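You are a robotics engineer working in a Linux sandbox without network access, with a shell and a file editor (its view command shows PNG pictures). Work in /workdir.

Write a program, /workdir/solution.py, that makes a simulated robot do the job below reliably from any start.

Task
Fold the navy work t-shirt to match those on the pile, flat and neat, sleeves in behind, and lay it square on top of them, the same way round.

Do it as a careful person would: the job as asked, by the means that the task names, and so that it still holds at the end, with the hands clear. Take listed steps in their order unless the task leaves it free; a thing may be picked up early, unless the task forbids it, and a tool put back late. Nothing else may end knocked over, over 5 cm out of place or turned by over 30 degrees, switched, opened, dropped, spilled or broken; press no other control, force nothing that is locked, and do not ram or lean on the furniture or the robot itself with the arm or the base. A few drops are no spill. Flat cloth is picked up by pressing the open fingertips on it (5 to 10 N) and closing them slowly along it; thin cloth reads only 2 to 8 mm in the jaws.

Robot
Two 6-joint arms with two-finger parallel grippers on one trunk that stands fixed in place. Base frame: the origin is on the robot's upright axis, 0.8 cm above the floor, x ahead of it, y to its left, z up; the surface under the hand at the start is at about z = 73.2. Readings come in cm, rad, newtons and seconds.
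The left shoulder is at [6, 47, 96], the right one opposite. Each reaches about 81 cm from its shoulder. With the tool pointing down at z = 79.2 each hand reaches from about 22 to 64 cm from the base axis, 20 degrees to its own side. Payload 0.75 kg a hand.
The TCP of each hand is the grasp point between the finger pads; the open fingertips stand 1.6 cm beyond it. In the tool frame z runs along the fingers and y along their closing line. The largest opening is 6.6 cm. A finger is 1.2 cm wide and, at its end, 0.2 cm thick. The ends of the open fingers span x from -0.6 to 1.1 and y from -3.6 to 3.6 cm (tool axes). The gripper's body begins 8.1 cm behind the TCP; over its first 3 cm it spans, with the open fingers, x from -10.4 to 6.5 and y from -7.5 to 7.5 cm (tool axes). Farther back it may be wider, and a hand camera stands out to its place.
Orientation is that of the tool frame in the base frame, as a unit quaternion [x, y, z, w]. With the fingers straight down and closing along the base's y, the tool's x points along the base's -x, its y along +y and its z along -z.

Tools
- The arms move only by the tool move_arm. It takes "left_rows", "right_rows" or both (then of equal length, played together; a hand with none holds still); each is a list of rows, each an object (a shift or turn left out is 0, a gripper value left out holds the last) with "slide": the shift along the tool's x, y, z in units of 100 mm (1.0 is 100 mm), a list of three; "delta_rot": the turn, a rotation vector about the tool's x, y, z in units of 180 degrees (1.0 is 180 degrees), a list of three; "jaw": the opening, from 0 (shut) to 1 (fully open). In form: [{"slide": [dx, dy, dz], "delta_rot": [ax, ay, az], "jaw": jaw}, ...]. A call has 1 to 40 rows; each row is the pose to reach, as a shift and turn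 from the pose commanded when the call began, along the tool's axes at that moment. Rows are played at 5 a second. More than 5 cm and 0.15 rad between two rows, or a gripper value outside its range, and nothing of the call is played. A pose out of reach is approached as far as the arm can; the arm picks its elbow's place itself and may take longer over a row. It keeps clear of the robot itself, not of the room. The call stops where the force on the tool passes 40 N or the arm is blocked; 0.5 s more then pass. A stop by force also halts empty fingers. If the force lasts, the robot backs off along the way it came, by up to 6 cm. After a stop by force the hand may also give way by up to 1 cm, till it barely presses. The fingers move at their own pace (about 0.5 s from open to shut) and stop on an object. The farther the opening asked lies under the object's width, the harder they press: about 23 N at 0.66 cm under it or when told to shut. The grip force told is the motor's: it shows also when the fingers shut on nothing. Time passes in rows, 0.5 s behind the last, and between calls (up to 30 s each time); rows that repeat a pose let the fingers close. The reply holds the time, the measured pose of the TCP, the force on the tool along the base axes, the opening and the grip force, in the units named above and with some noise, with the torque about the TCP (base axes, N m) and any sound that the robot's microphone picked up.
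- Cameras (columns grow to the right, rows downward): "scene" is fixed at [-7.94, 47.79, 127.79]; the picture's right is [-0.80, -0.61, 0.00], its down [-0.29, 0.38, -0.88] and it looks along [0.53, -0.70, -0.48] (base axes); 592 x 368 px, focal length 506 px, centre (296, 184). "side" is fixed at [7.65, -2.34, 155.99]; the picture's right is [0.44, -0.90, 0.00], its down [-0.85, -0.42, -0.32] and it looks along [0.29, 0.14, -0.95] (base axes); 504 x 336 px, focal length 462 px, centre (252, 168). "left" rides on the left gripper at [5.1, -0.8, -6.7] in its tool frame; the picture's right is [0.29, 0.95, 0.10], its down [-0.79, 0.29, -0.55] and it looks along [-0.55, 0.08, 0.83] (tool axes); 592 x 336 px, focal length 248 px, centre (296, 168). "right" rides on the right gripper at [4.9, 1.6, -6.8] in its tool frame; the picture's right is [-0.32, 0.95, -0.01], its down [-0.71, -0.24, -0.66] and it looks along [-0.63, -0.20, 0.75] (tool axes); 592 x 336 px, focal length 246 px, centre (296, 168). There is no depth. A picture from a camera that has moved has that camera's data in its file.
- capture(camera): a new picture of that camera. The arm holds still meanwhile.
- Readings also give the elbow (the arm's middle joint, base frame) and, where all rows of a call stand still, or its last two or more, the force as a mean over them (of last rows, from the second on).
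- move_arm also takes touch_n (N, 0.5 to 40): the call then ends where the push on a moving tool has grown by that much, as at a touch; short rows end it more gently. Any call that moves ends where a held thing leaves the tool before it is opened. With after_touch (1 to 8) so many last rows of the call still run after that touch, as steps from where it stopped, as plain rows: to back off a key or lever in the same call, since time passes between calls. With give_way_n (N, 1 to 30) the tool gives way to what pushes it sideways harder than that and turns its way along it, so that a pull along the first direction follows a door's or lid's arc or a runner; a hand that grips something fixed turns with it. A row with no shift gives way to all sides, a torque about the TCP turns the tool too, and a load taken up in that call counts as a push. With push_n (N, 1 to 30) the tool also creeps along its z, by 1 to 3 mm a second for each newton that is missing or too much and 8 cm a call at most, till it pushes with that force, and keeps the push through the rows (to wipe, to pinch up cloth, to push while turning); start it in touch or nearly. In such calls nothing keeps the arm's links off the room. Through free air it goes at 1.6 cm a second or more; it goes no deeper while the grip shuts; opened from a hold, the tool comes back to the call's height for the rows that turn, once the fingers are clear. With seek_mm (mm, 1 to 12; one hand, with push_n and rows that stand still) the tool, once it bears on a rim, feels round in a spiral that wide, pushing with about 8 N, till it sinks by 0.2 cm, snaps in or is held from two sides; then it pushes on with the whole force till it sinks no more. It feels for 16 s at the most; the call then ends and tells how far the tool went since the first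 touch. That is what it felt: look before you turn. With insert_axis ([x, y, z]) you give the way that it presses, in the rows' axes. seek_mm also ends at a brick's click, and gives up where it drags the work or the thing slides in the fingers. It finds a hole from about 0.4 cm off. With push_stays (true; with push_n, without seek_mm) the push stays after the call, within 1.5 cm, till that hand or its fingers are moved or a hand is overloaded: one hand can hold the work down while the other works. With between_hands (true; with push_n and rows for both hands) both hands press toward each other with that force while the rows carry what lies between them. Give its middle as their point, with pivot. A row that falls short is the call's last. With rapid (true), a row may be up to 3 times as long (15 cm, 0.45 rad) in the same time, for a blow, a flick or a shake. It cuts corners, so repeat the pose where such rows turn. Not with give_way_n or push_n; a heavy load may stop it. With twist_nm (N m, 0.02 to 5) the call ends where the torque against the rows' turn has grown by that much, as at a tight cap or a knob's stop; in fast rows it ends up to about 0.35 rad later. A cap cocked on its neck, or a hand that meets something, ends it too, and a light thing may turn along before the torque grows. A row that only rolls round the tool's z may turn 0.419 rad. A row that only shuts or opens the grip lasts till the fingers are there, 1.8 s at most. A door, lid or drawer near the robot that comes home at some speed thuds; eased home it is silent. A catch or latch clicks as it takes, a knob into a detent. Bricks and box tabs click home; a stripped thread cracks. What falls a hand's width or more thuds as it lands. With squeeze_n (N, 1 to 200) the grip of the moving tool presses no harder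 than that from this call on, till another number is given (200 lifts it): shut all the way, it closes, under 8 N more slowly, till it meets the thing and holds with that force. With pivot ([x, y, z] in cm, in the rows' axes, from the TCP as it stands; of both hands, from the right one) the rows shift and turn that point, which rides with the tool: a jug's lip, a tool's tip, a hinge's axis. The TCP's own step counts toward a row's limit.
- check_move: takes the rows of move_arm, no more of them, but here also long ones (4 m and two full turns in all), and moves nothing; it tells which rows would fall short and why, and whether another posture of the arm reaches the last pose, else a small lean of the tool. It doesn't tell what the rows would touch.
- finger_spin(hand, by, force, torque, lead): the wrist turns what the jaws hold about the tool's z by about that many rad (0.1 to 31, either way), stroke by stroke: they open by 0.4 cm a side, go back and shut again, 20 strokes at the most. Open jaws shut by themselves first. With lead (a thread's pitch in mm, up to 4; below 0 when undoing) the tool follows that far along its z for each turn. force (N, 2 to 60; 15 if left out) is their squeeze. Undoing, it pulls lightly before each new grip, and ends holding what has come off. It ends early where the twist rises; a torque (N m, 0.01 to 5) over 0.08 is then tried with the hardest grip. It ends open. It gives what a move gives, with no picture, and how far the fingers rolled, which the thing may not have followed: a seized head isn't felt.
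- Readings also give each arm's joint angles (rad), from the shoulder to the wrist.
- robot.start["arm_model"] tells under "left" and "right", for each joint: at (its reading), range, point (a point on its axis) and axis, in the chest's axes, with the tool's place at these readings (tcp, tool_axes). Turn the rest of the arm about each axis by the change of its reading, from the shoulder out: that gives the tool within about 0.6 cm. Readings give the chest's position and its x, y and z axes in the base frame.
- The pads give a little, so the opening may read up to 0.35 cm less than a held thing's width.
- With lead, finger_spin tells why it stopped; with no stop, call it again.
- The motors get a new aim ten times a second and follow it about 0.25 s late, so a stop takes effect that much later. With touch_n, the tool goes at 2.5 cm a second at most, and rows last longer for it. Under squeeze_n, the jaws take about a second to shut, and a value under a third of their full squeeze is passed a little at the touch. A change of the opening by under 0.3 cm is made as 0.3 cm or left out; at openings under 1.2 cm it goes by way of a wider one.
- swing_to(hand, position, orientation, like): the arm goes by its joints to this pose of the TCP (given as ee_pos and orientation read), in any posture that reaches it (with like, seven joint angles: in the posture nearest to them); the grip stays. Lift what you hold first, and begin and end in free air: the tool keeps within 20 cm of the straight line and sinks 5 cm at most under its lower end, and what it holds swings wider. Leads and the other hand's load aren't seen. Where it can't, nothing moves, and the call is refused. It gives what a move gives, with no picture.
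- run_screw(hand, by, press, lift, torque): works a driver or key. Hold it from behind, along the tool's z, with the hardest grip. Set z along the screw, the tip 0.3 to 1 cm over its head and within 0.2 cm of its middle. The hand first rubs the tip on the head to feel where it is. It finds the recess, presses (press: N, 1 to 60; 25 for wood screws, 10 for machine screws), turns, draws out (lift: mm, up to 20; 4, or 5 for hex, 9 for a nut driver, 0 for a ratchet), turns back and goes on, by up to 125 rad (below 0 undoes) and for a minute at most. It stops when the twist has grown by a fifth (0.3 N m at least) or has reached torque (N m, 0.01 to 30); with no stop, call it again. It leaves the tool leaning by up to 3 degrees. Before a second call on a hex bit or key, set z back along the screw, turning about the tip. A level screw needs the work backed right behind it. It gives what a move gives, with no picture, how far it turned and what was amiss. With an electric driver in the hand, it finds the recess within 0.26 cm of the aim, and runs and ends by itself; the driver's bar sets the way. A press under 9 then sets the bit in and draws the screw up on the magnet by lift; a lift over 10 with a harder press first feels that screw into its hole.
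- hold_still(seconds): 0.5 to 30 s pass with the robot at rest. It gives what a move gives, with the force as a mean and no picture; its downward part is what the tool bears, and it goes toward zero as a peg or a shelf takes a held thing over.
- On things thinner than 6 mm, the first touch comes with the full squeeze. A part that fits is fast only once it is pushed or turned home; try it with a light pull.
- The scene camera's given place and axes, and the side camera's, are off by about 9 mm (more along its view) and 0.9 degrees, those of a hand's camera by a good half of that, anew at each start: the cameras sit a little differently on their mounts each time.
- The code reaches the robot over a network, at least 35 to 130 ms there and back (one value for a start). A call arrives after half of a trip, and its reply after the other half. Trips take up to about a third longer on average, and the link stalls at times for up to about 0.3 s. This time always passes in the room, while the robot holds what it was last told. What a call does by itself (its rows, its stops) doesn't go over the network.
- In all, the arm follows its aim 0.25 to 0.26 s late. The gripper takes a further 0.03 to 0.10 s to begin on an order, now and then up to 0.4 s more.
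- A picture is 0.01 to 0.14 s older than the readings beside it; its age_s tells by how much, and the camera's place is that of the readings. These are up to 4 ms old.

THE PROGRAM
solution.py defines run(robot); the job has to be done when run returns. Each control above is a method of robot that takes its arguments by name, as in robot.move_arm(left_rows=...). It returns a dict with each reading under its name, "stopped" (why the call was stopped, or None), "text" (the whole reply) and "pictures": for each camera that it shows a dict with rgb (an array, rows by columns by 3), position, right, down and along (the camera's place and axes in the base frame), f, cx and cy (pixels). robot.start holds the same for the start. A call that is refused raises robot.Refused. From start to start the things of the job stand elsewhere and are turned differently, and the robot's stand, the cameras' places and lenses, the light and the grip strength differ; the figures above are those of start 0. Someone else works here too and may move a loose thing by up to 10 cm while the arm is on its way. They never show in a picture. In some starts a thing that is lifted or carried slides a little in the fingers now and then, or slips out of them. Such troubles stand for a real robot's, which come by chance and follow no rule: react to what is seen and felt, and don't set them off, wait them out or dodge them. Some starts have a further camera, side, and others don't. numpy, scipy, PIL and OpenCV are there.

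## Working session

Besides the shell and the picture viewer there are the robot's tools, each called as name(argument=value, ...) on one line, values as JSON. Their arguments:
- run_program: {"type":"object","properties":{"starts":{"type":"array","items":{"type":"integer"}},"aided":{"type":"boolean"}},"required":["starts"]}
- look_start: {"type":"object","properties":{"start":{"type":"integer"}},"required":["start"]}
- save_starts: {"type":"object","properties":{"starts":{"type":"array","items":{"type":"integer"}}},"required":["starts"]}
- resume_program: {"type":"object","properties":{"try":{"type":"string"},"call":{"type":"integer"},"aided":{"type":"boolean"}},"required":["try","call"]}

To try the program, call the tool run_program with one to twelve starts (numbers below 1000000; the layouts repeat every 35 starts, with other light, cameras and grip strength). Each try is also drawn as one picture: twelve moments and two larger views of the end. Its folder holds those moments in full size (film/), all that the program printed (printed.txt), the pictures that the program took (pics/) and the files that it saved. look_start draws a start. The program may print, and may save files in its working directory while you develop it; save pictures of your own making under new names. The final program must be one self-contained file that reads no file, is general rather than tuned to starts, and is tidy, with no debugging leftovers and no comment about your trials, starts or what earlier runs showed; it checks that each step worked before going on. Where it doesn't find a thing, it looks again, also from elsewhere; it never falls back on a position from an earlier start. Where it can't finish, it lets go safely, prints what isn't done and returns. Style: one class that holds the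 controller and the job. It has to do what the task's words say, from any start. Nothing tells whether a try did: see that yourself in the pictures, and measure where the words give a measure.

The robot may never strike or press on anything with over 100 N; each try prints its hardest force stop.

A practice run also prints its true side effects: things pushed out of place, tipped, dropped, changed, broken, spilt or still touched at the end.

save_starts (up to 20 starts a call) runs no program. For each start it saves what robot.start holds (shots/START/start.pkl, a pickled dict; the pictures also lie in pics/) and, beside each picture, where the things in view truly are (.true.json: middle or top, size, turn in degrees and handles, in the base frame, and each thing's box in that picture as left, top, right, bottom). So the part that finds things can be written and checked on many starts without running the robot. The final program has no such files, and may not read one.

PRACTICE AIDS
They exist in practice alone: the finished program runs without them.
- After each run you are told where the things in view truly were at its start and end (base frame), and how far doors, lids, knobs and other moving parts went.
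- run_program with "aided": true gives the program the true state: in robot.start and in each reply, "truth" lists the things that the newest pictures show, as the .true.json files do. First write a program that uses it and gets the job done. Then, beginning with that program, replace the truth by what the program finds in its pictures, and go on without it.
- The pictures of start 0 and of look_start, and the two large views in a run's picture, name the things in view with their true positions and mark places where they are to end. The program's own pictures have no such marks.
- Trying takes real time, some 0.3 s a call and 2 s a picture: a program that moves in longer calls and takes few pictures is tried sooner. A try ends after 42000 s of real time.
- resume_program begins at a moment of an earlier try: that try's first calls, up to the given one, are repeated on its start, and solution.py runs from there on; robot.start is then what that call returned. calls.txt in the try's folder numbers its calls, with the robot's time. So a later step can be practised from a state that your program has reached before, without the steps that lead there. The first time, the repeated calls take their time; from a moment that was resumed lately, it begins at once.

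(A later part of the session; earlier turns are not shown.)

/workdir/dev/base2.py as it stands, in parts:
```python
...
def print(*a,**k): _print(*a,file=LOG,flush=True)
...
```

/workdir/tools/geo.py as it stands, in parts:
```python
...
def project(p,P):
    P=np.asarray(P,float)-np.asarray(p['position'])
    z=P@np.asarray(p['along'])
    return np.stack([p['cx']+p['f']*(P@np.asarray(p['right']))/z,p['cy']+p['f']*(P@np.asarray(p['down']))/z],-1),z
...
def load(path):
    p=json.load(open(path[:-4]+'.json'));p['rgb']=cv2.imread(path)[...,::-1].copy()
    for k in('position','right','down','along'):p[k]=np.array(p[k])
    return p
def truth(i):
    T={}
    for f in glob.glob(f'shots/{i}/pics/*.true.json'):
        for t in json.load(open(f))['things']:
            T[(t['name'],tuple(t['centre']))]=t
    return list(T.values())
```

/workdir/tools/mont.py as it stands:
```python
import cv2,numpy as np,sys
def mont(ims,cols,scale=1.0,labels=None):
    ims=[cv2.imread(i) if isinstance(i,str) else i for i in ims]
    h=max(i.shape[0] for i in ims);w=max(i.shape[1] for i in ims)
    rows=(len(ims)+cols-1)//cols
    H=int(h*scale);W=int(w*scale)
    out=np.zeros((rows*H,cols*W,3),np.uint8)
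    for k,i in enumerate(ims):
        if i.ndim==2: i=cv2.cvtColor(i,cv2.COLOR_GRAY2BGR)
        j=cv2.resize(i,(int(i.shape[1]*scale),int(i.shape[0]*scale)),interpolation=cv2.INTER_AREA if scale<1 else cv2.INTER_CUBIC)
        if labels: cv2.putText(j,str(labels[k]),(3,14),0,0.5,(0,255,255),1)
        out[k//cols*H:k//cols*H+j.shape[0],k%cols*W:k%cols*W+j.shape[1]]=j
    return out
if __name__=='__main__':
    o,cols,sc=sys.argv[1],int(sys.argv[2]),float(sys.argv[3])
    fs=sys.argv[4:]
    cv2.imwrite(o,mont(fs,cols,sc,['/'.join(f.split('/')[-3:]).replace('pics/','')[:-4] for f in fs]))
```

View /workdir/view/a.png

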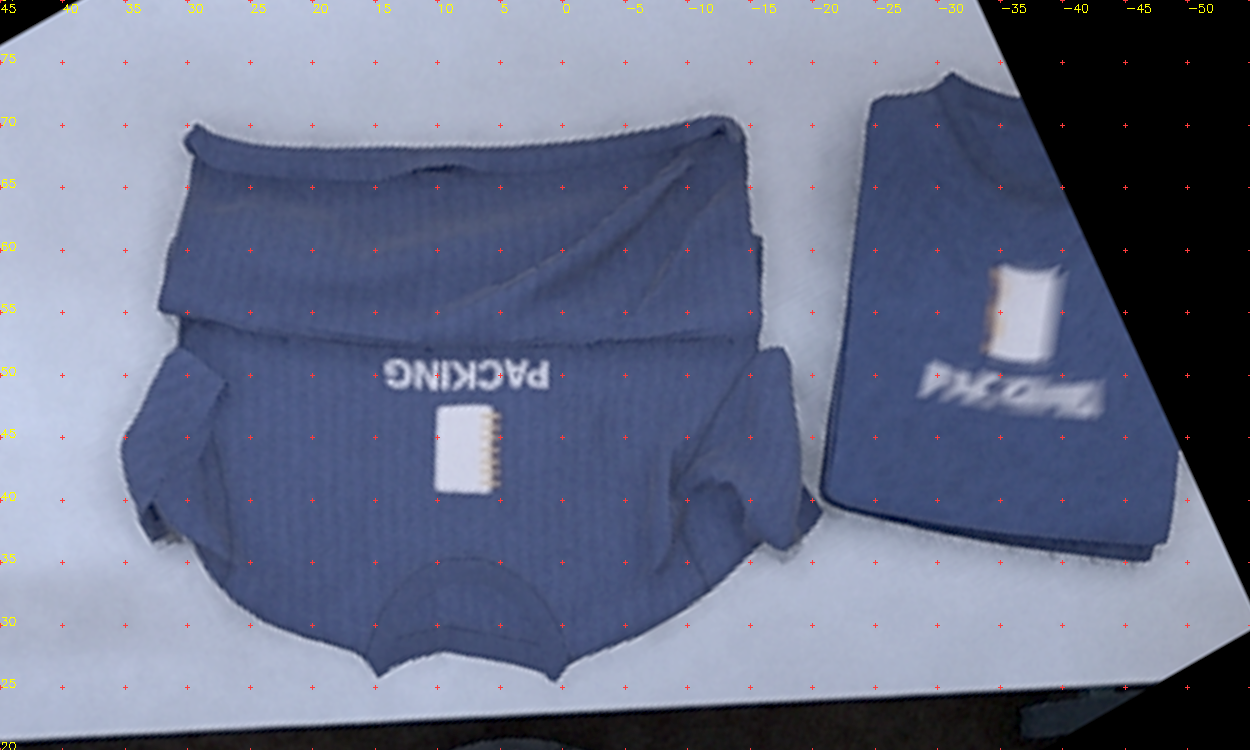

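```bash
cd /workdir && cat dev/base.py dev/base2.py dev/e8.py && ls runs
```

```text
import time, pickle, os, sys
import numpy as np, cv2
from scipy.spatial.transform import Rotation as Rot, Slerp
np.set_printoptions(precision=2, suppress=True, linewidth=160)
HANDS=('left','right')
SH={'left':np.array([6,47,96.]),'right':np.array([6,-47,96.])}
DOWN=np.diag([-1.,1,-1])
def unit(v):
    v=np.asarray(v,float);return v/np.linalg.norm(v)
def rz(a): return Rot.from_rotvec([0,0,np.radians(a)]).as_matrix()
def tool(yaw=0,lean=0,toward=0):
    """fingers down, turned by yaw, then leaned so that tips point toward azimuth 'toward'"""
    t=np.radians(toward)
    return Rot.from_rotvec(np.radians(lean)*np.array([np.sin(t),-np.cos(t),0])).as_matrix()@rz(yaw)@DOWN
L1,L2,L3,OFF=30.59,30.0,19.98,0.197
def ik(h,p,R,flip=False):
    W=np.asarray(p,float)-L3*R[:,2]-SH[h]
    phi=np.arctan2(W[1],W[0]);r=np.hypot(*W[:2]);d=np.linalg.norm(W)
    if d>L1+L2-0.05: return None,d
    bend=np.arccos((d*d-L1*L1-L2*L2)/(2*L1*L2))
    t1=np.arctan2(r,W[2])-np.arctan2(L2*np.sin(bend),L1+L2*np.cos(bend));t2=t1+bend
    M=Rot.from_euler('ZY',[phi,t2]).as_matrix().T@R
    q5=np.arccos(np.clip(M[2,2],-1,1));q4=np.arctan2(M[1,2],M[0,2]);q6=np.arctan2(M[2,1],-M[2,0])
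    if flip: q5=-q5;q4=(q4+2*np.pi)%(2*np.pi)-np.pi;q6=(q6+2*np.pi)%(2*np.pi)-np.pi
    m=-1 if h=='left' else 1
    return np.array([m*phi,t1-OFF,0,bend+OFF,m*q4,q5,m*q6]),d
def ok(h,p,R,flip=False):
    q,d=ik(h,p,R,flip)
    return q is not None and d<59.8 and abs(q[0])<3 and -1.8<q[1]<1.2 and q[3]<3.05 and abs(q[4])<3 and -1.8<q[5]<2.17 and abs(q[6])<3
class Base:
    def __init__(s,robot):
        s.r=robot;s.last=robot.start;s.t0=time.time();s.log=[];s.n=0
        s.cmd={h:s.meas(h) for h in HANDS}
        s.truth=robot.start.get('truth')
    def meas(s,h):
        return np.array(s.last[h+'_ee_pos'],float),Rot.from_quat(s.last[h+'_orientation']).as_matrix()
    def took(s,r,what):
        s.last={**s.last,**r}
        if r.get('truth'): s.truth=r['truth']
        s.log.append((what,{k:v for k,v in r.items() if k!='pictures'},dict(s.cmd)))
        return r
    def rep(s,what,hands=HANDS):
        o=f"[{time.time()-s.t0:6.1f} t={s.last['time_s']:.1f} #{len(s.log)}] {what} stop={s.last.get('stopped')}"
        for h in hands:
            p,R=s.meas(h);c,C=s.cmd[h]
            o+=f"\n    {h[0]} p={p} err={p-c} rot={np.degrees(Rot.from_matrix(R@C.T).as_rotvec())} F={s.last[h+'_force']} w={s.last[h+'_gripper_width']} g={s.last[h+'_grip_force']}"
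        print(o,flush=True)
    def swing(s,h,p,R,**k):
        r=s.r.swing_to(hand=h,position=[float(x) for x in p],orientation=[float(x) for x in Rot.from_matrix(R).as_quat()],**k)
        s.cmd[h]=(np.array(p,float),R);s.took(r,'swing');s.rep('swing',[h]);return r
    def play(s,paths,**k):
        n=len(next(iter(paths.values())))
        for a in range(0,n,40):
            args={}
            for h,path in paths.items():
                p0,R0=s.cmd[h];rows=[]
                for p,R,j in path[a:a+40]:
                    row={'slide':(R0.T@(p-p0)/10).tolist(),'delta_rot':(Rot.from_matrix(R0.T@R).as_rotvec()/np.pi).tolist()}
                    if j is not None: row['jaw']=float(j)
                    rows.append(row)
                    if not (ok(h,p,R) or ok(h,p,R,True)): print('   !! reach',h,p,ik(h,p,R))
                args[h+'_rows']=rows
            r=s.r.move_arm(**args,**k)
            for h,path in paths.items(): s.cmd[h]=path[a:a+40][-1][:2]
            s.took(r,'move')
            short=[f'{k}: {v}' for k,v in r.items() if 'out of reach' in k]
            if r['stopped'] or short:
                print('  !!',r['stopped'],short)
                for h in paths: s.cmd[h]=s.meas(h)
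                s.save();raise RuntimeError(str(r['stopped'])+str(short))
        return r
    def go(s,step=3.,turn=0.12,hold=0,quiet=False,opts={},**goals):
        """goals: hand=[(p,R,jaw),...] way points, same count for both hands"""
        goals={h:(g if isinstance(g,list) else [g]) for h,g in goals.items()}
        cur={h:s.cmd[h] for h in goals};paths={h:[] for h in goals}
        for i in range(len(next(iter(goals.values())))):
            n=1;seg={}
            for h in goals:
                g=tuple(goals[h][i])+(None,None)
                p=cur[h][0] if g[0] is None else np.array(g[0],float);R=cur[h][1] if g[1] is None else g[1]
                w=Rot.from_matrix(R@cur[h][1].T).as_rotvec()
                n=max(n,int(np.ceil(np.linalg.norm(p-cur[h][0])/step-1e-6)),int(np.ceil(np.linalg.norm(w)/turn-1e-6)))
                seg[h]=(p,R,w,g[2])
            for h,(p,R,w,j) in seg.items():
                for t in np.arange(1,n+1)/n:
                    paths[h].append((cur[h][0]+t*(p-cur[h][0]),Rot.from_rotvec(w*t).as_matrix()@cur[h][1],j))
                cur[h]=(p,R)
        for h in paths: paths[h]+=[paths[h][-1]]*hold
        r=s.play(paths,**opts)
        if not quiet:s.rep('go',list(goals))
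        return r
    def jaw(s,n=1,opts={},**j):
        r=s.play({h:[s.cmd[h]+(v0+(v-v0)*(i+1)/n,) for v0 in [min(1,s.last[h+'_gripper_width']/6.6)] for i in range(n)] for h,v in j.items()},**opts)
        s.rep('jaw',list(j));return r
    def cap(s,*cams):
        out=[]
        for c in cams:
            r=s.r.capture(camera=c);s.took(r,'cap '+c);out.append(r['pictures'][c])
        print(f'[{time.time()-s.t0:6.1f} #{len(s.log)}] cap',cams,flush=True)
        return out
    def shirt(s):
        return [t for t in s.truth if t['name'].startswith('navy')][0]
    def save(s):
        pickle.dump(s.log,open('log.pkl','wb'))
    def show(s):
        t=s.shirt();print('   TRUTH',{k:t[k] for k in t if k not in('name','box')},flush=True)
    def pinch(s,zt,open_=1.0,press=0.4,n=6,**g):
        """g: hand=(xy,R): finger tips on xy"""
        def at(xy,R,dz):
            low=max(0,R[2,0]*-1.1,R[2,0]*0.6)
            return np.array([xy[0],xy[1],zt+dz+low])-1.6*R[:,2]
        s.go(**{h:[(at(xy,R,9),R,open_),(at(xy,R,2),R,open_)] for h,(xy,R) in g.items()},step=4)
        s.go(**{h:(at(xy,R,0.3-press),R) for h,(xy,R) in g.items()},step=1,hold=1)
        s.jaw(n=n,**{h:0 for h in g})
    def mount(s,h):
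        st=s.r.start
        if not hasattr(s,'mnt'): s.mnt={}
        if h not in s.mnt:
            if h not in st['pictures']:
                s.cap(h);st=s.last
            p=st['pictures'][h];R=Rot.from_quat(st[h+'_orientation']).as_matrix()
            s.mnt[h]=(R.T@(p['position']-np.array(st[h+'_ee_pos'])),R.T@np.stack([p['right'],p['down'],p['along']],1))
        return s.mnt[h]
LOG=open('log.txt','w')
_print=print
def print(*a,**k): _print(*a,file=LOG,flush=True)
START=int(os.getcwd().split('start')[-1].split('_')[0]) if 'start' in os.getcwd() else -1
def azim(h,p): return np.degrees(np.arctan2(p[1]-SH[h][1],p[0]-SH[h][0]))
def need(h,tip,toward=None,dmax=58.8):
    toward=azim(h,tip) if toward is None else toward
    best=None
    for lean in np.arange(0,130,1.):
        t=np.radians(toward);l=np.radians(lean)
        z=np.array([np.sin(l)*np.cos(t),np.sin(l)*np.sin(t),-np.cos(l)])
        d=np.linalg.norm(np.asarray(tip,float)-(L3+1.6)*z-SH[h])
        if d<=dmax:
            R=tool(0,lean,toward)
            if ik(h,np.asarray(tip,float)-1.6*z,R)[0][5]<2.08: return lean
        if best is None or d<best[0]: best=(d,lean)
    print('  !! cannot reach',h,tip,best)
    return best[1]
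class B2(Base):
    def __init__(s,robot):
        super().__init__(robot)
        s.yaw={}
        for h in HANDS:
            R=s.cmd[h][1];a=np.cross(R[:,2],[0,0,-1]);n=np.linalg.norm(a)
            U=Rot.from_rotvec(a/max(n,1e-9)*np.arctan2(n,-R[2,2])).as_matrix()@R
            s.yaw[h]=np.degrees(np.arctan2(-U[1,0],-U[0,0]))
    def tip(s,h,meas=False):
        p,R=s.meas(h) if meas else s.cmd[h];return p+1.6*R[:,2]
    def pose(s,h,tip,yaw,minlean=0):
        R=tool(yaw,max(minlean,need(h,tip)),azim(h,tip));return np.asarray(tip,float)-1.6*R[:,2],R
    def tips(s,step=3.,hold=0,jaw=None,opts={},turn=0.14,minlean=0,**g):
        """hand=[(x,y,z[,yaw]),...]"""
        out={h:[] for h in g}
        cur={h:np.r_[s.tip(h),s.yaw[h]] for h in g}
        for i in range(len(next(iter(g.values())))):
            nxt={h:np.r_[g[h][i],cur[h][3]][:4] for h in g}
            n=max(1,int(max(np.linalg.norm((nxt[h]-cur[h])[:3]) for h in g)/(3*step)+0.99))
            for h in g:
                for t in np.arange(1,n+1)/n:
                    w=cur[h]+t*(nxt[h]-cur[h]);out[h].append(s.pose(h,w[:3],w[3],minlean)+(jaw,))
            cur=nxt
        for h in g: s.yaw[h]=cur[h][3]
        return s.go(step=step,hold=hold,opts=opts,turn=turn,**out)
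    def grab(s,zt,open_=0.6,press=0.35,n=5,hover=8,**g):
        """hand=(xy,yaw): closing line horizontal, leaning about it if need be"""
        P={}
        for h,(xy,yaw) in g.items():
            tw=yaw if np.cos(np.radians(yaw-azim(h,xy)))>0 else yaw+180
            R=tool(yaw,max(need(h,[xy[0],xy[1],zt+d],tw) for d in(0,hover)),tw)
            low=max(R[2,0]*-1.1,R[2,0]*0.6)
            P[h]=(np.array([xy[0],xy[1],zt+low])-1.6*R[:,2],R);s.yaw[h]=yaw
        up=lambda d:np.array([0,0,d])
        s.go(**{h:[(p+up(hover),R,open_),(p+up(2),R,open_)] for h,(p,R) in P.items()},step=4.5,turn=0.14)
        s.play({h:[(p+up(0.9),R,None),(p+up(0.25-press),R,None)] for h,(p,R) in P.items()})
        s.rep('press',list(g))
        s.play({h:[s.cmd[h]+(0,)] for h in P},squeeze_n=60)
        s.rep('grab',list(g))
    def drop(s,*hands,open_=0.5,up=6):
        s.play({h:[(s.cmd[h][0]+[0,0,d],s.cmd[h][1],open_) for d in(0.05,0.1,0.5,2,4,up)] for h in hands});s.rep('drop',hands)
    def park(s,*hands):
        s.tips(step=4.8,jaw=1,**{h:[(35,42 if h=='left' else -42,105,0)] for h in hands or HANDS})
    def see(s,*c):
        s.cap(*(c or ('side',)));s.show()
    def sync(s,run,call):
        s.cmd=dict(pickle.load(open(f'/workdir/runs/{run}/log.pkl','rb'))[call-1][2])
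def run(robot):
    b=B2(robot);b.sync('011_start5',9);b.yaw=dict(left=0,right=0)
    zt=73.4
    b.tips(left=[(30.5,-6.4,88,0)],right=[(62,-15,88,25)],step=4.8)
    b.grab(zt,open_=0.5,left=((30.7,-6.4),0),right=((67.5,-6.3),25));b.see('left','right')
    b.tips(left=[(31,5,zt+20,-15),(30,25,zt+42,-50),(28,45.5,zt+57,-90)],right=[(65,-10,zt+20,10),(50,-15,zt+42,-25),(28,-15,zt+57,-65)],step=4.5,hold=3)
    b.see('side','scene')
    def both(pts,**k): b.tips(left=[(x,45.5,zt+z) for x,z in pts],right=[(x,-15,zt+z) for x,z in pts],**k)
    both([(30,54),(61,29)],step=3.5);b.see('side','scene')
    both([(56,27),(31,2.5),(29.5,1.5)],step=3);b.see('side')
    b.drop('left','right');b.park();b.see('side','scene')
    b.save()
003_start24
004_start3
005_start3
006_start9
007_start10
007_start28
007_start8
007_start9
008_start3
008_start30
008_start5
008_start9
009_start9
010_start5
011_start5
012_start5
```

```bash
cd /workdir && cat dev/e7.py; cat tools/tv.py tools/last.sh tools/lg.sh tools/geo.py; cat runs/011_start5/calls.txt; ls runs/011_start5 runs/011_start5/pics
```

```text
def run(robot):
    b=B2(robot);b.sync('010_start5',8);b.yaw=dict(left=0,right=0)
    zt=73.4
    y=8;w=21.8
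    def both(pts,**k): b.tips(left=[(x,y+w,zt+z) for x,z in pts],right=[(x,y-w,zt+z) for x,z in pts],**k)
    both([(19,72)],step=2,hold=2);b.see('scene')
    both([(23,69),(39,58),(62,37)],step=3.5);b.see('side')
    both([(47,22),(69,2),(70,1.5)],step=3.5)
    b.drop('left','right');b.park();b.see('side','scene')
    b.save()
# tv.py z x0 x1 y0 y1 res cols files...   rectified top views
import sys;sys.path.insert(0,'/workdir/tools')
from geo import *
from mont import mont
z,x0,x1,y0,y1,res,cols=map(float,sys.argv[1:8]);fs=sys.argv[8:]
ims=[]
for f in fs:
    p=load(f);im=top(p,z,(x0,x1),(y0,y1),res)
    im=(255*(im/255.)**0.7).astype(np.uint8)
    ims.append(grid(im,(x0,x1),(y0,y1),res,5)[...,::-1])
cv2.imwrite('/workdir/view/a.png',mont(ims,int(cols),1,['']*len(fs)))
#!/bin/bash
# last.sh [cols] [scale] [skip] [run]
d=${4:-$(ls -d runs/* | tail -1)}
python3 tools/mont.py view/a.png ${1:-3} ${2:-1} $(ls $d/pics/*.png | grep -v /000_ | tail -n +${3:-1})
#!/bin/bash
d=${1:-$(ls -d runs/* | tail -1)}
echo $d; grep -v '\] cap' $d/log.txt | sed "s/.*'top_z/   top_z/; s/ rot=\[[^]]*\]//; s/ stop=None//" | cut -c1-220
import cv2,numpy as np,json,pickle,glob
def project(p,P):
    P=np.asarray(P,float)-np.asarray(p['position'])
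    z=P@np.asarray(p['along'])
    return np.stack([p['cx']+p['f']*(P@np.asarray(p['right']))/z,p['cy']+p['f']*(P@np.asarray(p['down']))/z],-1),z
def backproject(p,uv,z):
    uv=np.asarray(uv,float)
    d=np.asarray(p['along'])+((uv[...,0:1]-p['cx'])*np.asarray(p['right'])+(uv[...,1:2]-p['cy'])*np.asarray(p['down']))/p['f']
    t=(z-p['position'][2])/d[...,2:3]
    return np.asarray(p['position'])+t*d
def top(p,z,x=(-20,100),y=(-100,90),res=0.25):
    xs=np.arange(x[1],x[0],-res);ys=np.arange(y[1],y[0],-res)
    X,Y=np.meshgrid(xs,ys,indexing='ij')
    uv,d=project(p,np.stack([X,Y,np.full_like(X,z)],-1))
    uv[d<1]=-10
    return cv2.remap(p['rgb'],uv[...,0].astype('f4'),uv[...,1].astype('f4'),cv2.INTER_CUBIC)
def grid(im,x=(-20,100),y=(-100,90),res=0.25,step=10):
    im=im.copy()
    for a in range(int(np.ceil(x[0]/step))*step,int(x[1])+1,step):
        r=int((x[1]-a)/res)
        cv2.putText(im,str(a),(0,r),0,0.4,(255,255,0),1)
        for b in range(int(np.ceil(y[0]/step))*step,int(y[1])+1,step):
            c=int((y[1]-b)/res)
            cv2.drawMarker(im,(c,r),(255,60,60),cv2.MARKER_CROSS,5,1)
    for b in range(int(np.ceil(y[0]/step))*step,int(y[1])+1,step):
        c=int((y[1]-b)/res)
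        cv2.putText(im,str(b),(c,12),0,0.4,(255,255,0),1)
    return im
def load(path):
    p=json.load(open(path[:-4]+'.json'));p['rgb']=cv2.imread(path)[...,::-1].copy()
    for k in('position','right','down','along'):p[k]=np.array(p[k])
    return p
def truth(i):
    T={}
    for f in glob.glob(f'shots/{i}/pics/*.true.json'):
        for t in json.load(open(f))['things']:
            T[(t['name'],tuple(t['centre']))]=t
    return list(T.values())
1 1.6 s swing_to
2 2.9 s swing_to
3 4.9 s move_arm
4 5.8 s move_arm
5 8.2 s move_arm
6 14.4 s move_arm
7 14.4 s capture
8 14.6 s capture
9 16.7 s move_arm
10 16.8 s capture
11 20.8 s move_arm
12 20.9 s capture
13 25.0 s move_arm
14 27.9 s move_arm
15 31.1 s move_arm
16 31.2 s capture
17 31.3 s capture
runs/011_start5:
calls.txt
film
film.png
log.pkl
log.txt
pics
printed.txt
solution.py

runs/011_start5/pics:
011_left.json
011_left.png
013_scene.json
013_scene.png
015_side.json
015_side.png
021_side.json
021_side.png
022_scene.json
022_scene.png
```

View /workdir/runs/011_start5/film.png

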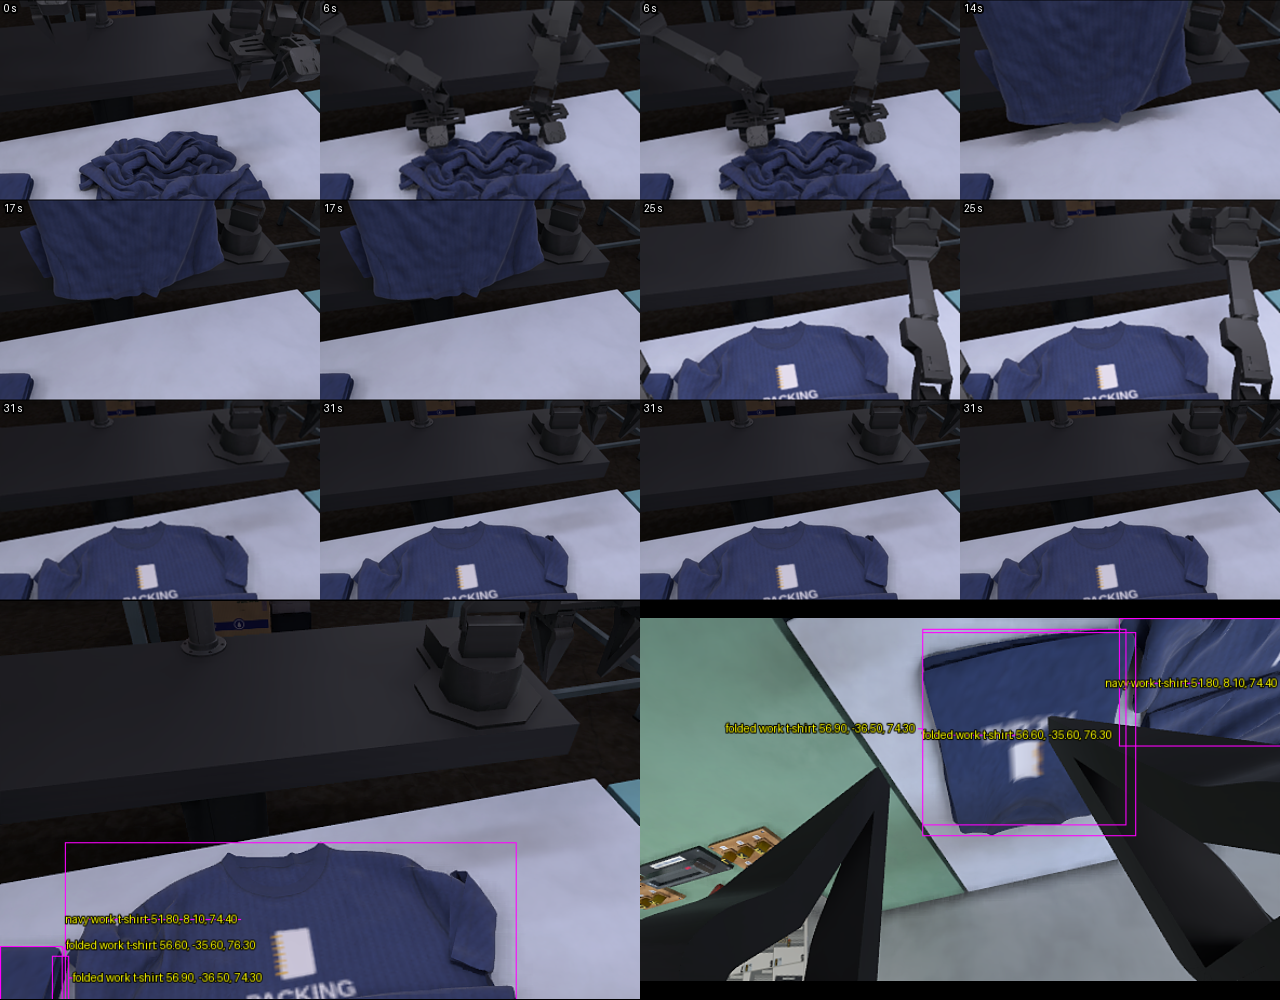

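View /workdir/start0/pics/000_scene.png

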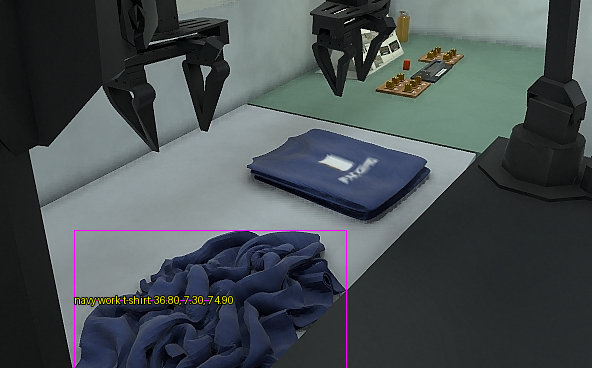

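```bash
cd /workdir && cat dev/e6.py; tools/lg.sh runs/010_start5 | head -60; python3 - <<'E'
import sys;sys.path.insert(0,'tools')
from geo import *
for i in range(35):
    T=truth(i)
    h=[t for t in T if t['name'].startswith('navy')];p=sorted([t for t in T if t['name'].startswith('folded')],key=lambda t:-t['centre'][2])
    s=f'{i:2d} '
    if h: s+=f"heap {h[0]['centre']} "
    if p:
        p=p[0];k=[k for k in p if 'turn' in k or 'yaw' in k][0];a=p[k];a=(a+90+90)%180-90
        c=np.array(p['centre'][:2]);R=np.array([[np.cos(np.radians(a)),-np.sin(np.radians(a))],[np.sin(np.radians(a)),np.cos(np.radians(a))]])
        nl=c+R@[-18.6,14.3];fl=c+R@[18.6,14.3]
        s+=f"pile {c} yaw {a:.0f} NL {nl.round(0)} d={np.hypot(*(nl-[6,47])):.0f} FL {fl.round(0)} dR={np.hypot(*(fl-[6,-47])):.0f}"
    print(s)
E
```

```text
def run(robot):
    b=B2(robot)
    t=b.shirt();zt=t['centre'][2]-1.7
    c=np.array(t['own_corners']);m=np.array(t['centre']);b.show()
    g=[p+1.8*unit((m-p)*[1,1,0]) for p in c]
    b.swing('right',[35,-15,90],tool());b.swing('left',[35,25,90],tool());b.yaw=dict(left=0,right=0)
    b.grab(zt,left=(g[1],0),right=(g[0],0))
    y=8;w=22.3
    def both(pts,**k): b.tips(left=[(x,y+w,zt+z) for x,z in pts],right=[(x,y-w,zt+z) for x,z in pts],**k)
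    both([(34,25),(34,70),(29,70)],step=4.5,hold=3);b.see('side','left')
    both([(29,65),(57,35),(45,23),(67,2),(68,1)],step=3.5)
    b.drop('left','right');b.park();b.see('side','scene')
    b.save()
runs/010_start5
   top_z': 80.2, 'own_corners': [[32.1, 0.7, 73.6], [36.1, 30.1, 73.8], [59.4, 33.8, 73.8], [46.3, -6.5, 75.8]], 'lies_open': 0.31, 'neck': [61.5, 13.4, 74.2]}
[   2.3 t=1.6 #1] swing
    r p=[ 34.69 -14.99  88.73] err=[-0.31  0.01 -1.27] F=[3.1, 3.6, -0.8] w=6.61 g=0.0
[   3.0 t=2.9 #2] swing
    l p=[34.92 25.21 89.1 ] err=[-0.08  0.21 -0.9 ] F=[2.8, -2.0, -0.5] w=6.61 g=0.0
[   5.9 t=4.9 #3] go
    l p=[36.66 28.55 77.12] err=[-0.44 -0.05  0.12] F=[0.5, -1.3, 1.0] w=3.99 g=0.0
    r p=[33.23  1.45 76.38] err=[-0.31 -0.33 -0.62] F=[-1.0, -1.4, 0.6] w=3.99 g=0.1
[  11.4 t=5.8 #4] press
    l p=[36.73 28.51 75.19] err=[-0.37 -0.09  0.29] F=[-1.2, 0.7, 9.1] w=3.99 g=0.1
    r p=[33.46  1.84 75.4 ] err=[-0.08  0.06  0.5 ] F=[-2.3, -2.5, 10.6] w=3.95 g=0.1
[  33.4 t=8.2 #5] grab
    l p=[36.8  28.47 75.19] err=[-0.3  -0.13  0.29] F=[-1.7, -1.0, 11.3] w=0.23 g=32.8
    r p=[33.43  2.05 75.38] err=[-0.11  0.27  0.48] F=[-1.8, -2.4, 10.0] w=0.34 g=33.2
[  86.7 t=14.4 #6] go
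    l p=[ 28.48  30.26 143.37] err=[ 0.63 -0.88 -0.76] F=[1.2, -2.3, -0.9] w=0.19 g=33.0
    r p=[ 28.46 -14.41 142.71] err=[ 0.33  1.13 -1.21] F=[2.4, 4.9, 4.8] w=0.3 g=32.9
   top_z': 144.1, 'own_corners': [[28.2, -13.1, 141.4], [28.5, 29.7, 142.6], [26.1, 31.0, 87.9], [27.0, -15.3, 87.2]], 'lies_open': 0.08, 'neck': [31.5, 8.0, 78.6]}
[ 166.3 t=21.3 #9] go
    l p=[67.03 29.9  75.59] err=[-0.52 -0.52 -0.34] F=[-6.6, 0.9, 7.0] w=0.19 g=32.5
    r p=[ 66.82 -14.17  75.59] err=[-0.37  0.56 -0.12] F=[-2.6, -1.1, 4.7] w=0.27 g=33.1
[ 211.5 t=24.1 #10] drop
    l p=[66.38 30.53 79.03] err=[-1.17  0.11 -2.9 ] F=[1.2, -0.5, -1.8] w=3.31 g=0.0
    r p=[ 66.07 -14.96  78.06] err=[-1.12 -0.23 -3.65] F=[0.2, -0.4, -2.0] w=3.27 g=0.1
[ 219.6 t=27.5 #11] go
    l p=[ 35.19  41.64 105.94] err=[ 0.19 -0.36 -0.66] F=[3.0, -1.0, 1.5] w=6.61 g=0.0
    r p=[ 35.37 -41.94 106.12] err=[ 0.37  0.06 -0.48] F=[1.8, 0.7, 1.0] w=6.57 g=0.0
   top_z': 78.3, 'own_corners': [[67.3, -14.5, 76.6], [66.2, 30.2, 75.2], [32.5, 31.3, 75.0], [30.8, -15.3, 74.9]], 'lies_open': 0.55, 'neck': [33.3, 7.9, 73.6]}
 0 heap [36.8, 7.3, 74.9] 
 1 heap [46.6, 5.2, 75.3] 
 2 heap [32.5, 6.1, 76.3] pile [ 44.6 -46.4] yaw 1 NL [ 26. -32.] d=82 FL [ 63. -32.] dR=59
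 3 heap [35.2, 6.4, 75.3] pile [ 49.1 -37.3] yaw 6 NL [ 29. -25.] d=76 FL [ 66. -21.] dR=65
 4 heap [46.4, 0.4, 75.8] 
 5 heap [47.8, 12.5, 75.1] 
 6 heap [44.9, 1.3, 76.3] pile [ 49.3 -40.7] yaw 13 NL [ 28. -31.] d=81 FL [ 64. -23.] dR=63
 7 heap [35.0, -2.1, 75.8] pile [ 44.1 -50.1] yaw 4 NL [ 25. -37.] d=86 FL [ 62. -35.] dR=57
 8 heap [42.5, -7.3, 75.4] 
 9 heap [41.7, 12.8, 74.9] pile [ 52.  -32.7] yaw 8 NL [ 32. -21.] d=73 FL [ 68. -16.] dR=70
10 heap [48.0, 0.9, 74.8] pile [ 53.2 -44.4] yaw -4 NL [ 36. -29.] d=81 FL [ 73. -31.] dR=69
11 heap [36.9, 3.6, 75.5] pile [ 46.4 -42.3] yaw -2 NL [ 28. -27.] d=78 FL [ 65. -29.] dR=62
12 heap [46.3, 5.7, 76.5] pile [ 51.3 -41.2] yaw 25 NL [ 28. -36.] d=86 FL [ 62. -20.] dR=62
13 heap [49.2, 9.0, 75.6] 
14 heap [37.9, -23.6, 76.4] pile [ 11.1 -58.8] yaw -41 NL [  6. -36.] d=83 FL [ 35. -60.] dR=31
15 heap [44.0, 1.8, 76.3] 
16 heap [41.8, 6.7, 75.4] pile [ 40.6 -34.7] yaw 5 NL [ 21. -22.] d=71 FL [ 58. -19.] dR=59
17 heap [47.4, 21.2, 75.8] 
18 heap [40.7, 5.9, 76.1] 
19 heap [51.8, 5.5, 76.4] 
20 heap [48.2, 4.3, 75.6] 
21 heap [36.2, -8.9, 74.9] pile [ 50.  -52.6] yaw -6 NL [ 33. -36.] d=88 FL [ 70. -40.] dR=64
22 heap [41.8, 15.9, 75.2] 
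23 heap [44.5, -7.0, 76.3] pile [ 46.6 -46.5] yaw -18 NL [ 33. -27.] d=79 FL [ 69. -39.] dR=63
24 heap [38.7, -30.5, 76.6] pile [  1.  -66.7] yaw -53 NL [  1. -43.] d=90 FL [ 24. -73.] dR=31
25 heap [41.9, 9.7, 76.0] pile [ 48.1 -34.4] yaw 9 NL [ 27. -23.] d=73 FL [ 64. -17.] dR=65
26 heap [38.3, 3.0, 75.1] pile [ 41.8 -41.3] yaw 1 NL [ 23. -27.] d=76 FL [ 60. -27.] dR=58
27 heap [48.2, 3.9, 76.3] 
28 heap [46.7, -12.2, 75.8] pile [ 52.9 -52. ] yaw 20 NL [ 31. -45.] d=95 FL [ 65. -32.] dR=61
29 heap [42.0, 5.8, 75.4] pile [ 46.9 -39.2] yaw 7 NL [ 27. -27.] d=77 FL [ 64. -23.] dR=63
30 heap [46.3, 2.4, 75.4] pile [ 46.8 -39.6] yaw -12 NL [ 32. -22.] d=73 FL [ 68. -29.] dR=64
31 heap [40.6, 7.6, 75.2] pile [ 48.7 -38. ] yaw -2 NL [ 31. -23.] d=74 FL [ 68. -24.] dR=66
32 heap [40.2, -5.1, 75.6] pile [ 56.4 -49.3] yaw 15 NL [ 35. -40.] d=92 FL [ 71. -31.] dR=67
33 heap [38.8, 17.9, 75.5] pile [ 48.7 -32.6] yaw 11 NL [ 28. -22.] d=72 FL [ 64. -15.] dR=66
34 heap [43.3, 19.7, 75.7] 
```

```bash
cd /workdir && python3 - <<'E'
import sys;sys.path.insert(0,'tools')
from geo import *
X,Y=np.meshgrid(np.arange(25,66,5),np.arange(-55,51,5))
for i in list(range(37))+[70]:
    s=f'{i:2d} '
    T=truth(i);h=[t for t in T if t['name'].startswith('navy')][0]
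    for c in('scene','side'):
        p=load(glob.glob(f'shots/{i}/pics/*{c}.png')[0]);H,W=p['rgb'].shape[:2]
        o=[]
        for z,m in((74,Y>-20),(78,Y<-20),(110,(Y>-20)&(X<40))):
            uv,d=project(p,np.stack([X[m],Y[m],np.full(m.sum(),z)],-1));o.append(np.mean((d>0)&(uv[:,0]>0)&(uv[:,0]<W)&(uv[:,1]>0)&(uv[:,1]<H)))
        s+=f"{c} {p['position'].round(0)} {np.round(o,1)} "
    print(s,'hemx',min(h['own_corners'][0][0],h['own_corners'][1][0]))
E
```

```text
 0 scene [ -8.  48. 128.] [0.6 1.  0.7] side [  8.  -2. 156.] [0.9 0.3 0.7]  hemx 22.0
 1 scene [ 73.  15. 145.] [0.6 0.5 0.7] side [ 14.   1. 156.] [1.  0.5 0.7]  hemx 31.0
 2 scene [ 69. -16. 138.] [0.4 0.  0.8] side [ 11. -17. 158.] [0.9 0.4 0.5]  hemx 17.5
 3 scene [  2. -36. 145.] [1.  0.  0.9] side [  4.   4. 197.] [1. 1. 1.]  hemx 19.6
 4 scene [ 84.   9. 133.] [0.5 0.5 0.7] side [  9.  -4. 155.] [1.  0.7 0.6]  hemx 29.6
 5 scene [ 83.   5. 136.] [0.7 0.1 0.9] side [ 18.   9. 193.] [1.  0.7 1. ]  hemx 32.1
 6 scene [ 80. -23. 129.] [0.7 0.1 0.6] side [ 18.   1. 159.] [0.9 0.3 0.8]  hemx 29.5
 7 scene [-12. -38. 143.] [1.  0.5 1. ] side [ 24.   6. 162.] [0.4 1.  0.4]  hemx 19.8
 8 scene [ 61.  40. 132.] [0.3 0.9 0.7] side [  8. -14. 156.] [1.  0.6 0.7]  hemx 26.3
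 9 scene [-13.  47. 139.] [0.8 1.  0.8] side [  6.  -6. 193.] [1.  0.8 1. ]  hemx 22.4
10 scene [ 77. -15. 142.] [0.6 0.4 0.7] side [ 14.   5. 156.] [0.8 0.9 0.6]  hemx 30.6
11 scene [ 60.  27. 142.] [0.3 0.6 0.7] side [ 11.  -2. 157.] [0.9 0.6 0.7]  hemx 20.9
12 scene [ 81.  -6. 137.] [0.6 0.2 0.9] side [  8.  -3. 156.] [1.  0.4 0.8]  hemx 28.3
13 scene [-11.  47. 129.] [0.7 1.  0.9] side [ 22.   8. 160.] [1.  0.1 0.9]  hemx 34.6
14 scene [ 74.  55. 140.] [0.4 0.6 1. ] side [ 41.  15. 180.] [0.6 0.5 0.9]  hemx 19.4
15 scene [ 68.  21. 144.] [0.5 0.5 0.7] side [  7.  -3. 156.] [1.  0.3 0.8]  hemx 29.1
16 scene [ 69.  34. 145.] [0.4 0.7 0.8] side [  3.  21. 159.] [1.  0.4 0.9]  hemx 24.8
17 scene [ 70.  42. 142.] [0.7 0.6 0.8] side [ 15.  15. 158.] [1.  0.2 0.8]  hemx 32.1
18 scene [ 76.  26. 133.] [0.4 0.5 0.7] side [ 12.  19. 156.] [0.8 0.8 0.7]  hemx 26.6
19 scene [ 83.  21. 138.] [0.7 0.6 0.8] side [ 11.   2. 157.] [1.  0.4 0.8]  hemx 35.4
20 scene [ 77.  22. 146.] [0.6 0.2 0.9] side [ 18.  18. 160.] [1.  0.3 0.8]  hemx 32.9
21 scene [ 71. -12. 139.] [0.3 0.3 0.5] side [  6.  -7. 157.] [0.8 1.  0.5]  hemx 20.9
22 scene [ 63.  40. 143.] [0.5 0.6 0.8] side [ 15.   6. 158.] [1.  0.2 0.8]  hemx 23.5
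23 scene [-11. -43. 130.] [1.  0.3 1. ] side [ 26.  -2. 159.] [0.8 0.7 0.6]  hemx 29.7
24 scene [ 74. -14. 167.] [0.8 0.6 0.9] side [ -3.   3. 183.] [0.7 1.  0.6]  hemx 19.7
25 scene [ 72.   4. 142.] [0.5 0.1 0.8] side [ 12.  22. 157.] [0.9 0.7 0.8]  hemx 25.1
26 scene [ -7.  28. 146.] [0.7 1.  0.7] side [ -0. -17. 191.] [1. 1. 1.]  hemx 21.4
27 scene [ 80.  37. 131.] [0.5 0.6 0.8] side [ 30.  13. 159.] [0.7 0.3 0.5]  hemx 33.6
28 scene [ 55.  40. 128.] [0.2 1.  0.6] side [ 19. -12. 157.] [0.7 1.  0.4]  hemx 31.8
29 scene [ 73.  25. 137.] [0.4 0.4 0.7] side [ 10.  -9. 154.] [1.  0.3 0.7]  hemx 25.5
30 scene [ 45.  44. 148.] [0.4 1.  0.7] side [  8. -11. 191.] [1.  0.9 1. ]  hemx 30.8
31 scene [ -6. -45. 125.] [0.9 0.  1. ] side [ 52.   8. 155.] [0.4 0.7 0.6]  hemx 23.1
32 scene [ 73. -18. 138.] [0.5 0.2 0.7] side [ 13.  -4. 158.] [0.9 0.8 0.6]  hemx 25.7
33 scene [  5. -32. 140.] [0.8 0.  1. ] side [ 35.  18. 163.] [0.7 0.5 0.7]  hemx 24.2
34 scene [ 67.  62. 174.] [0.8 1.  1. ] side [ 16.  14. 157.] [1.  0.1 0.8]  hemx 28.3
35 scene [ 69. -17. 139.] [0.5 0.1 0.9] side [  3. -14. 154.] [1.  0.4 0.7]  hemx 22.0
36 scene [ 64. -23. 145.] [0.8 0.  0.6] side [ 14.  20. 153.] [0.8 0.9 0.7]  hemx 31.0
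70 scene [ 75.   6. 135.] [0.4 0.2 0.7] side [ 19.   1. 158.] [0.8 0.5 0.6]  hemx 22.0
```

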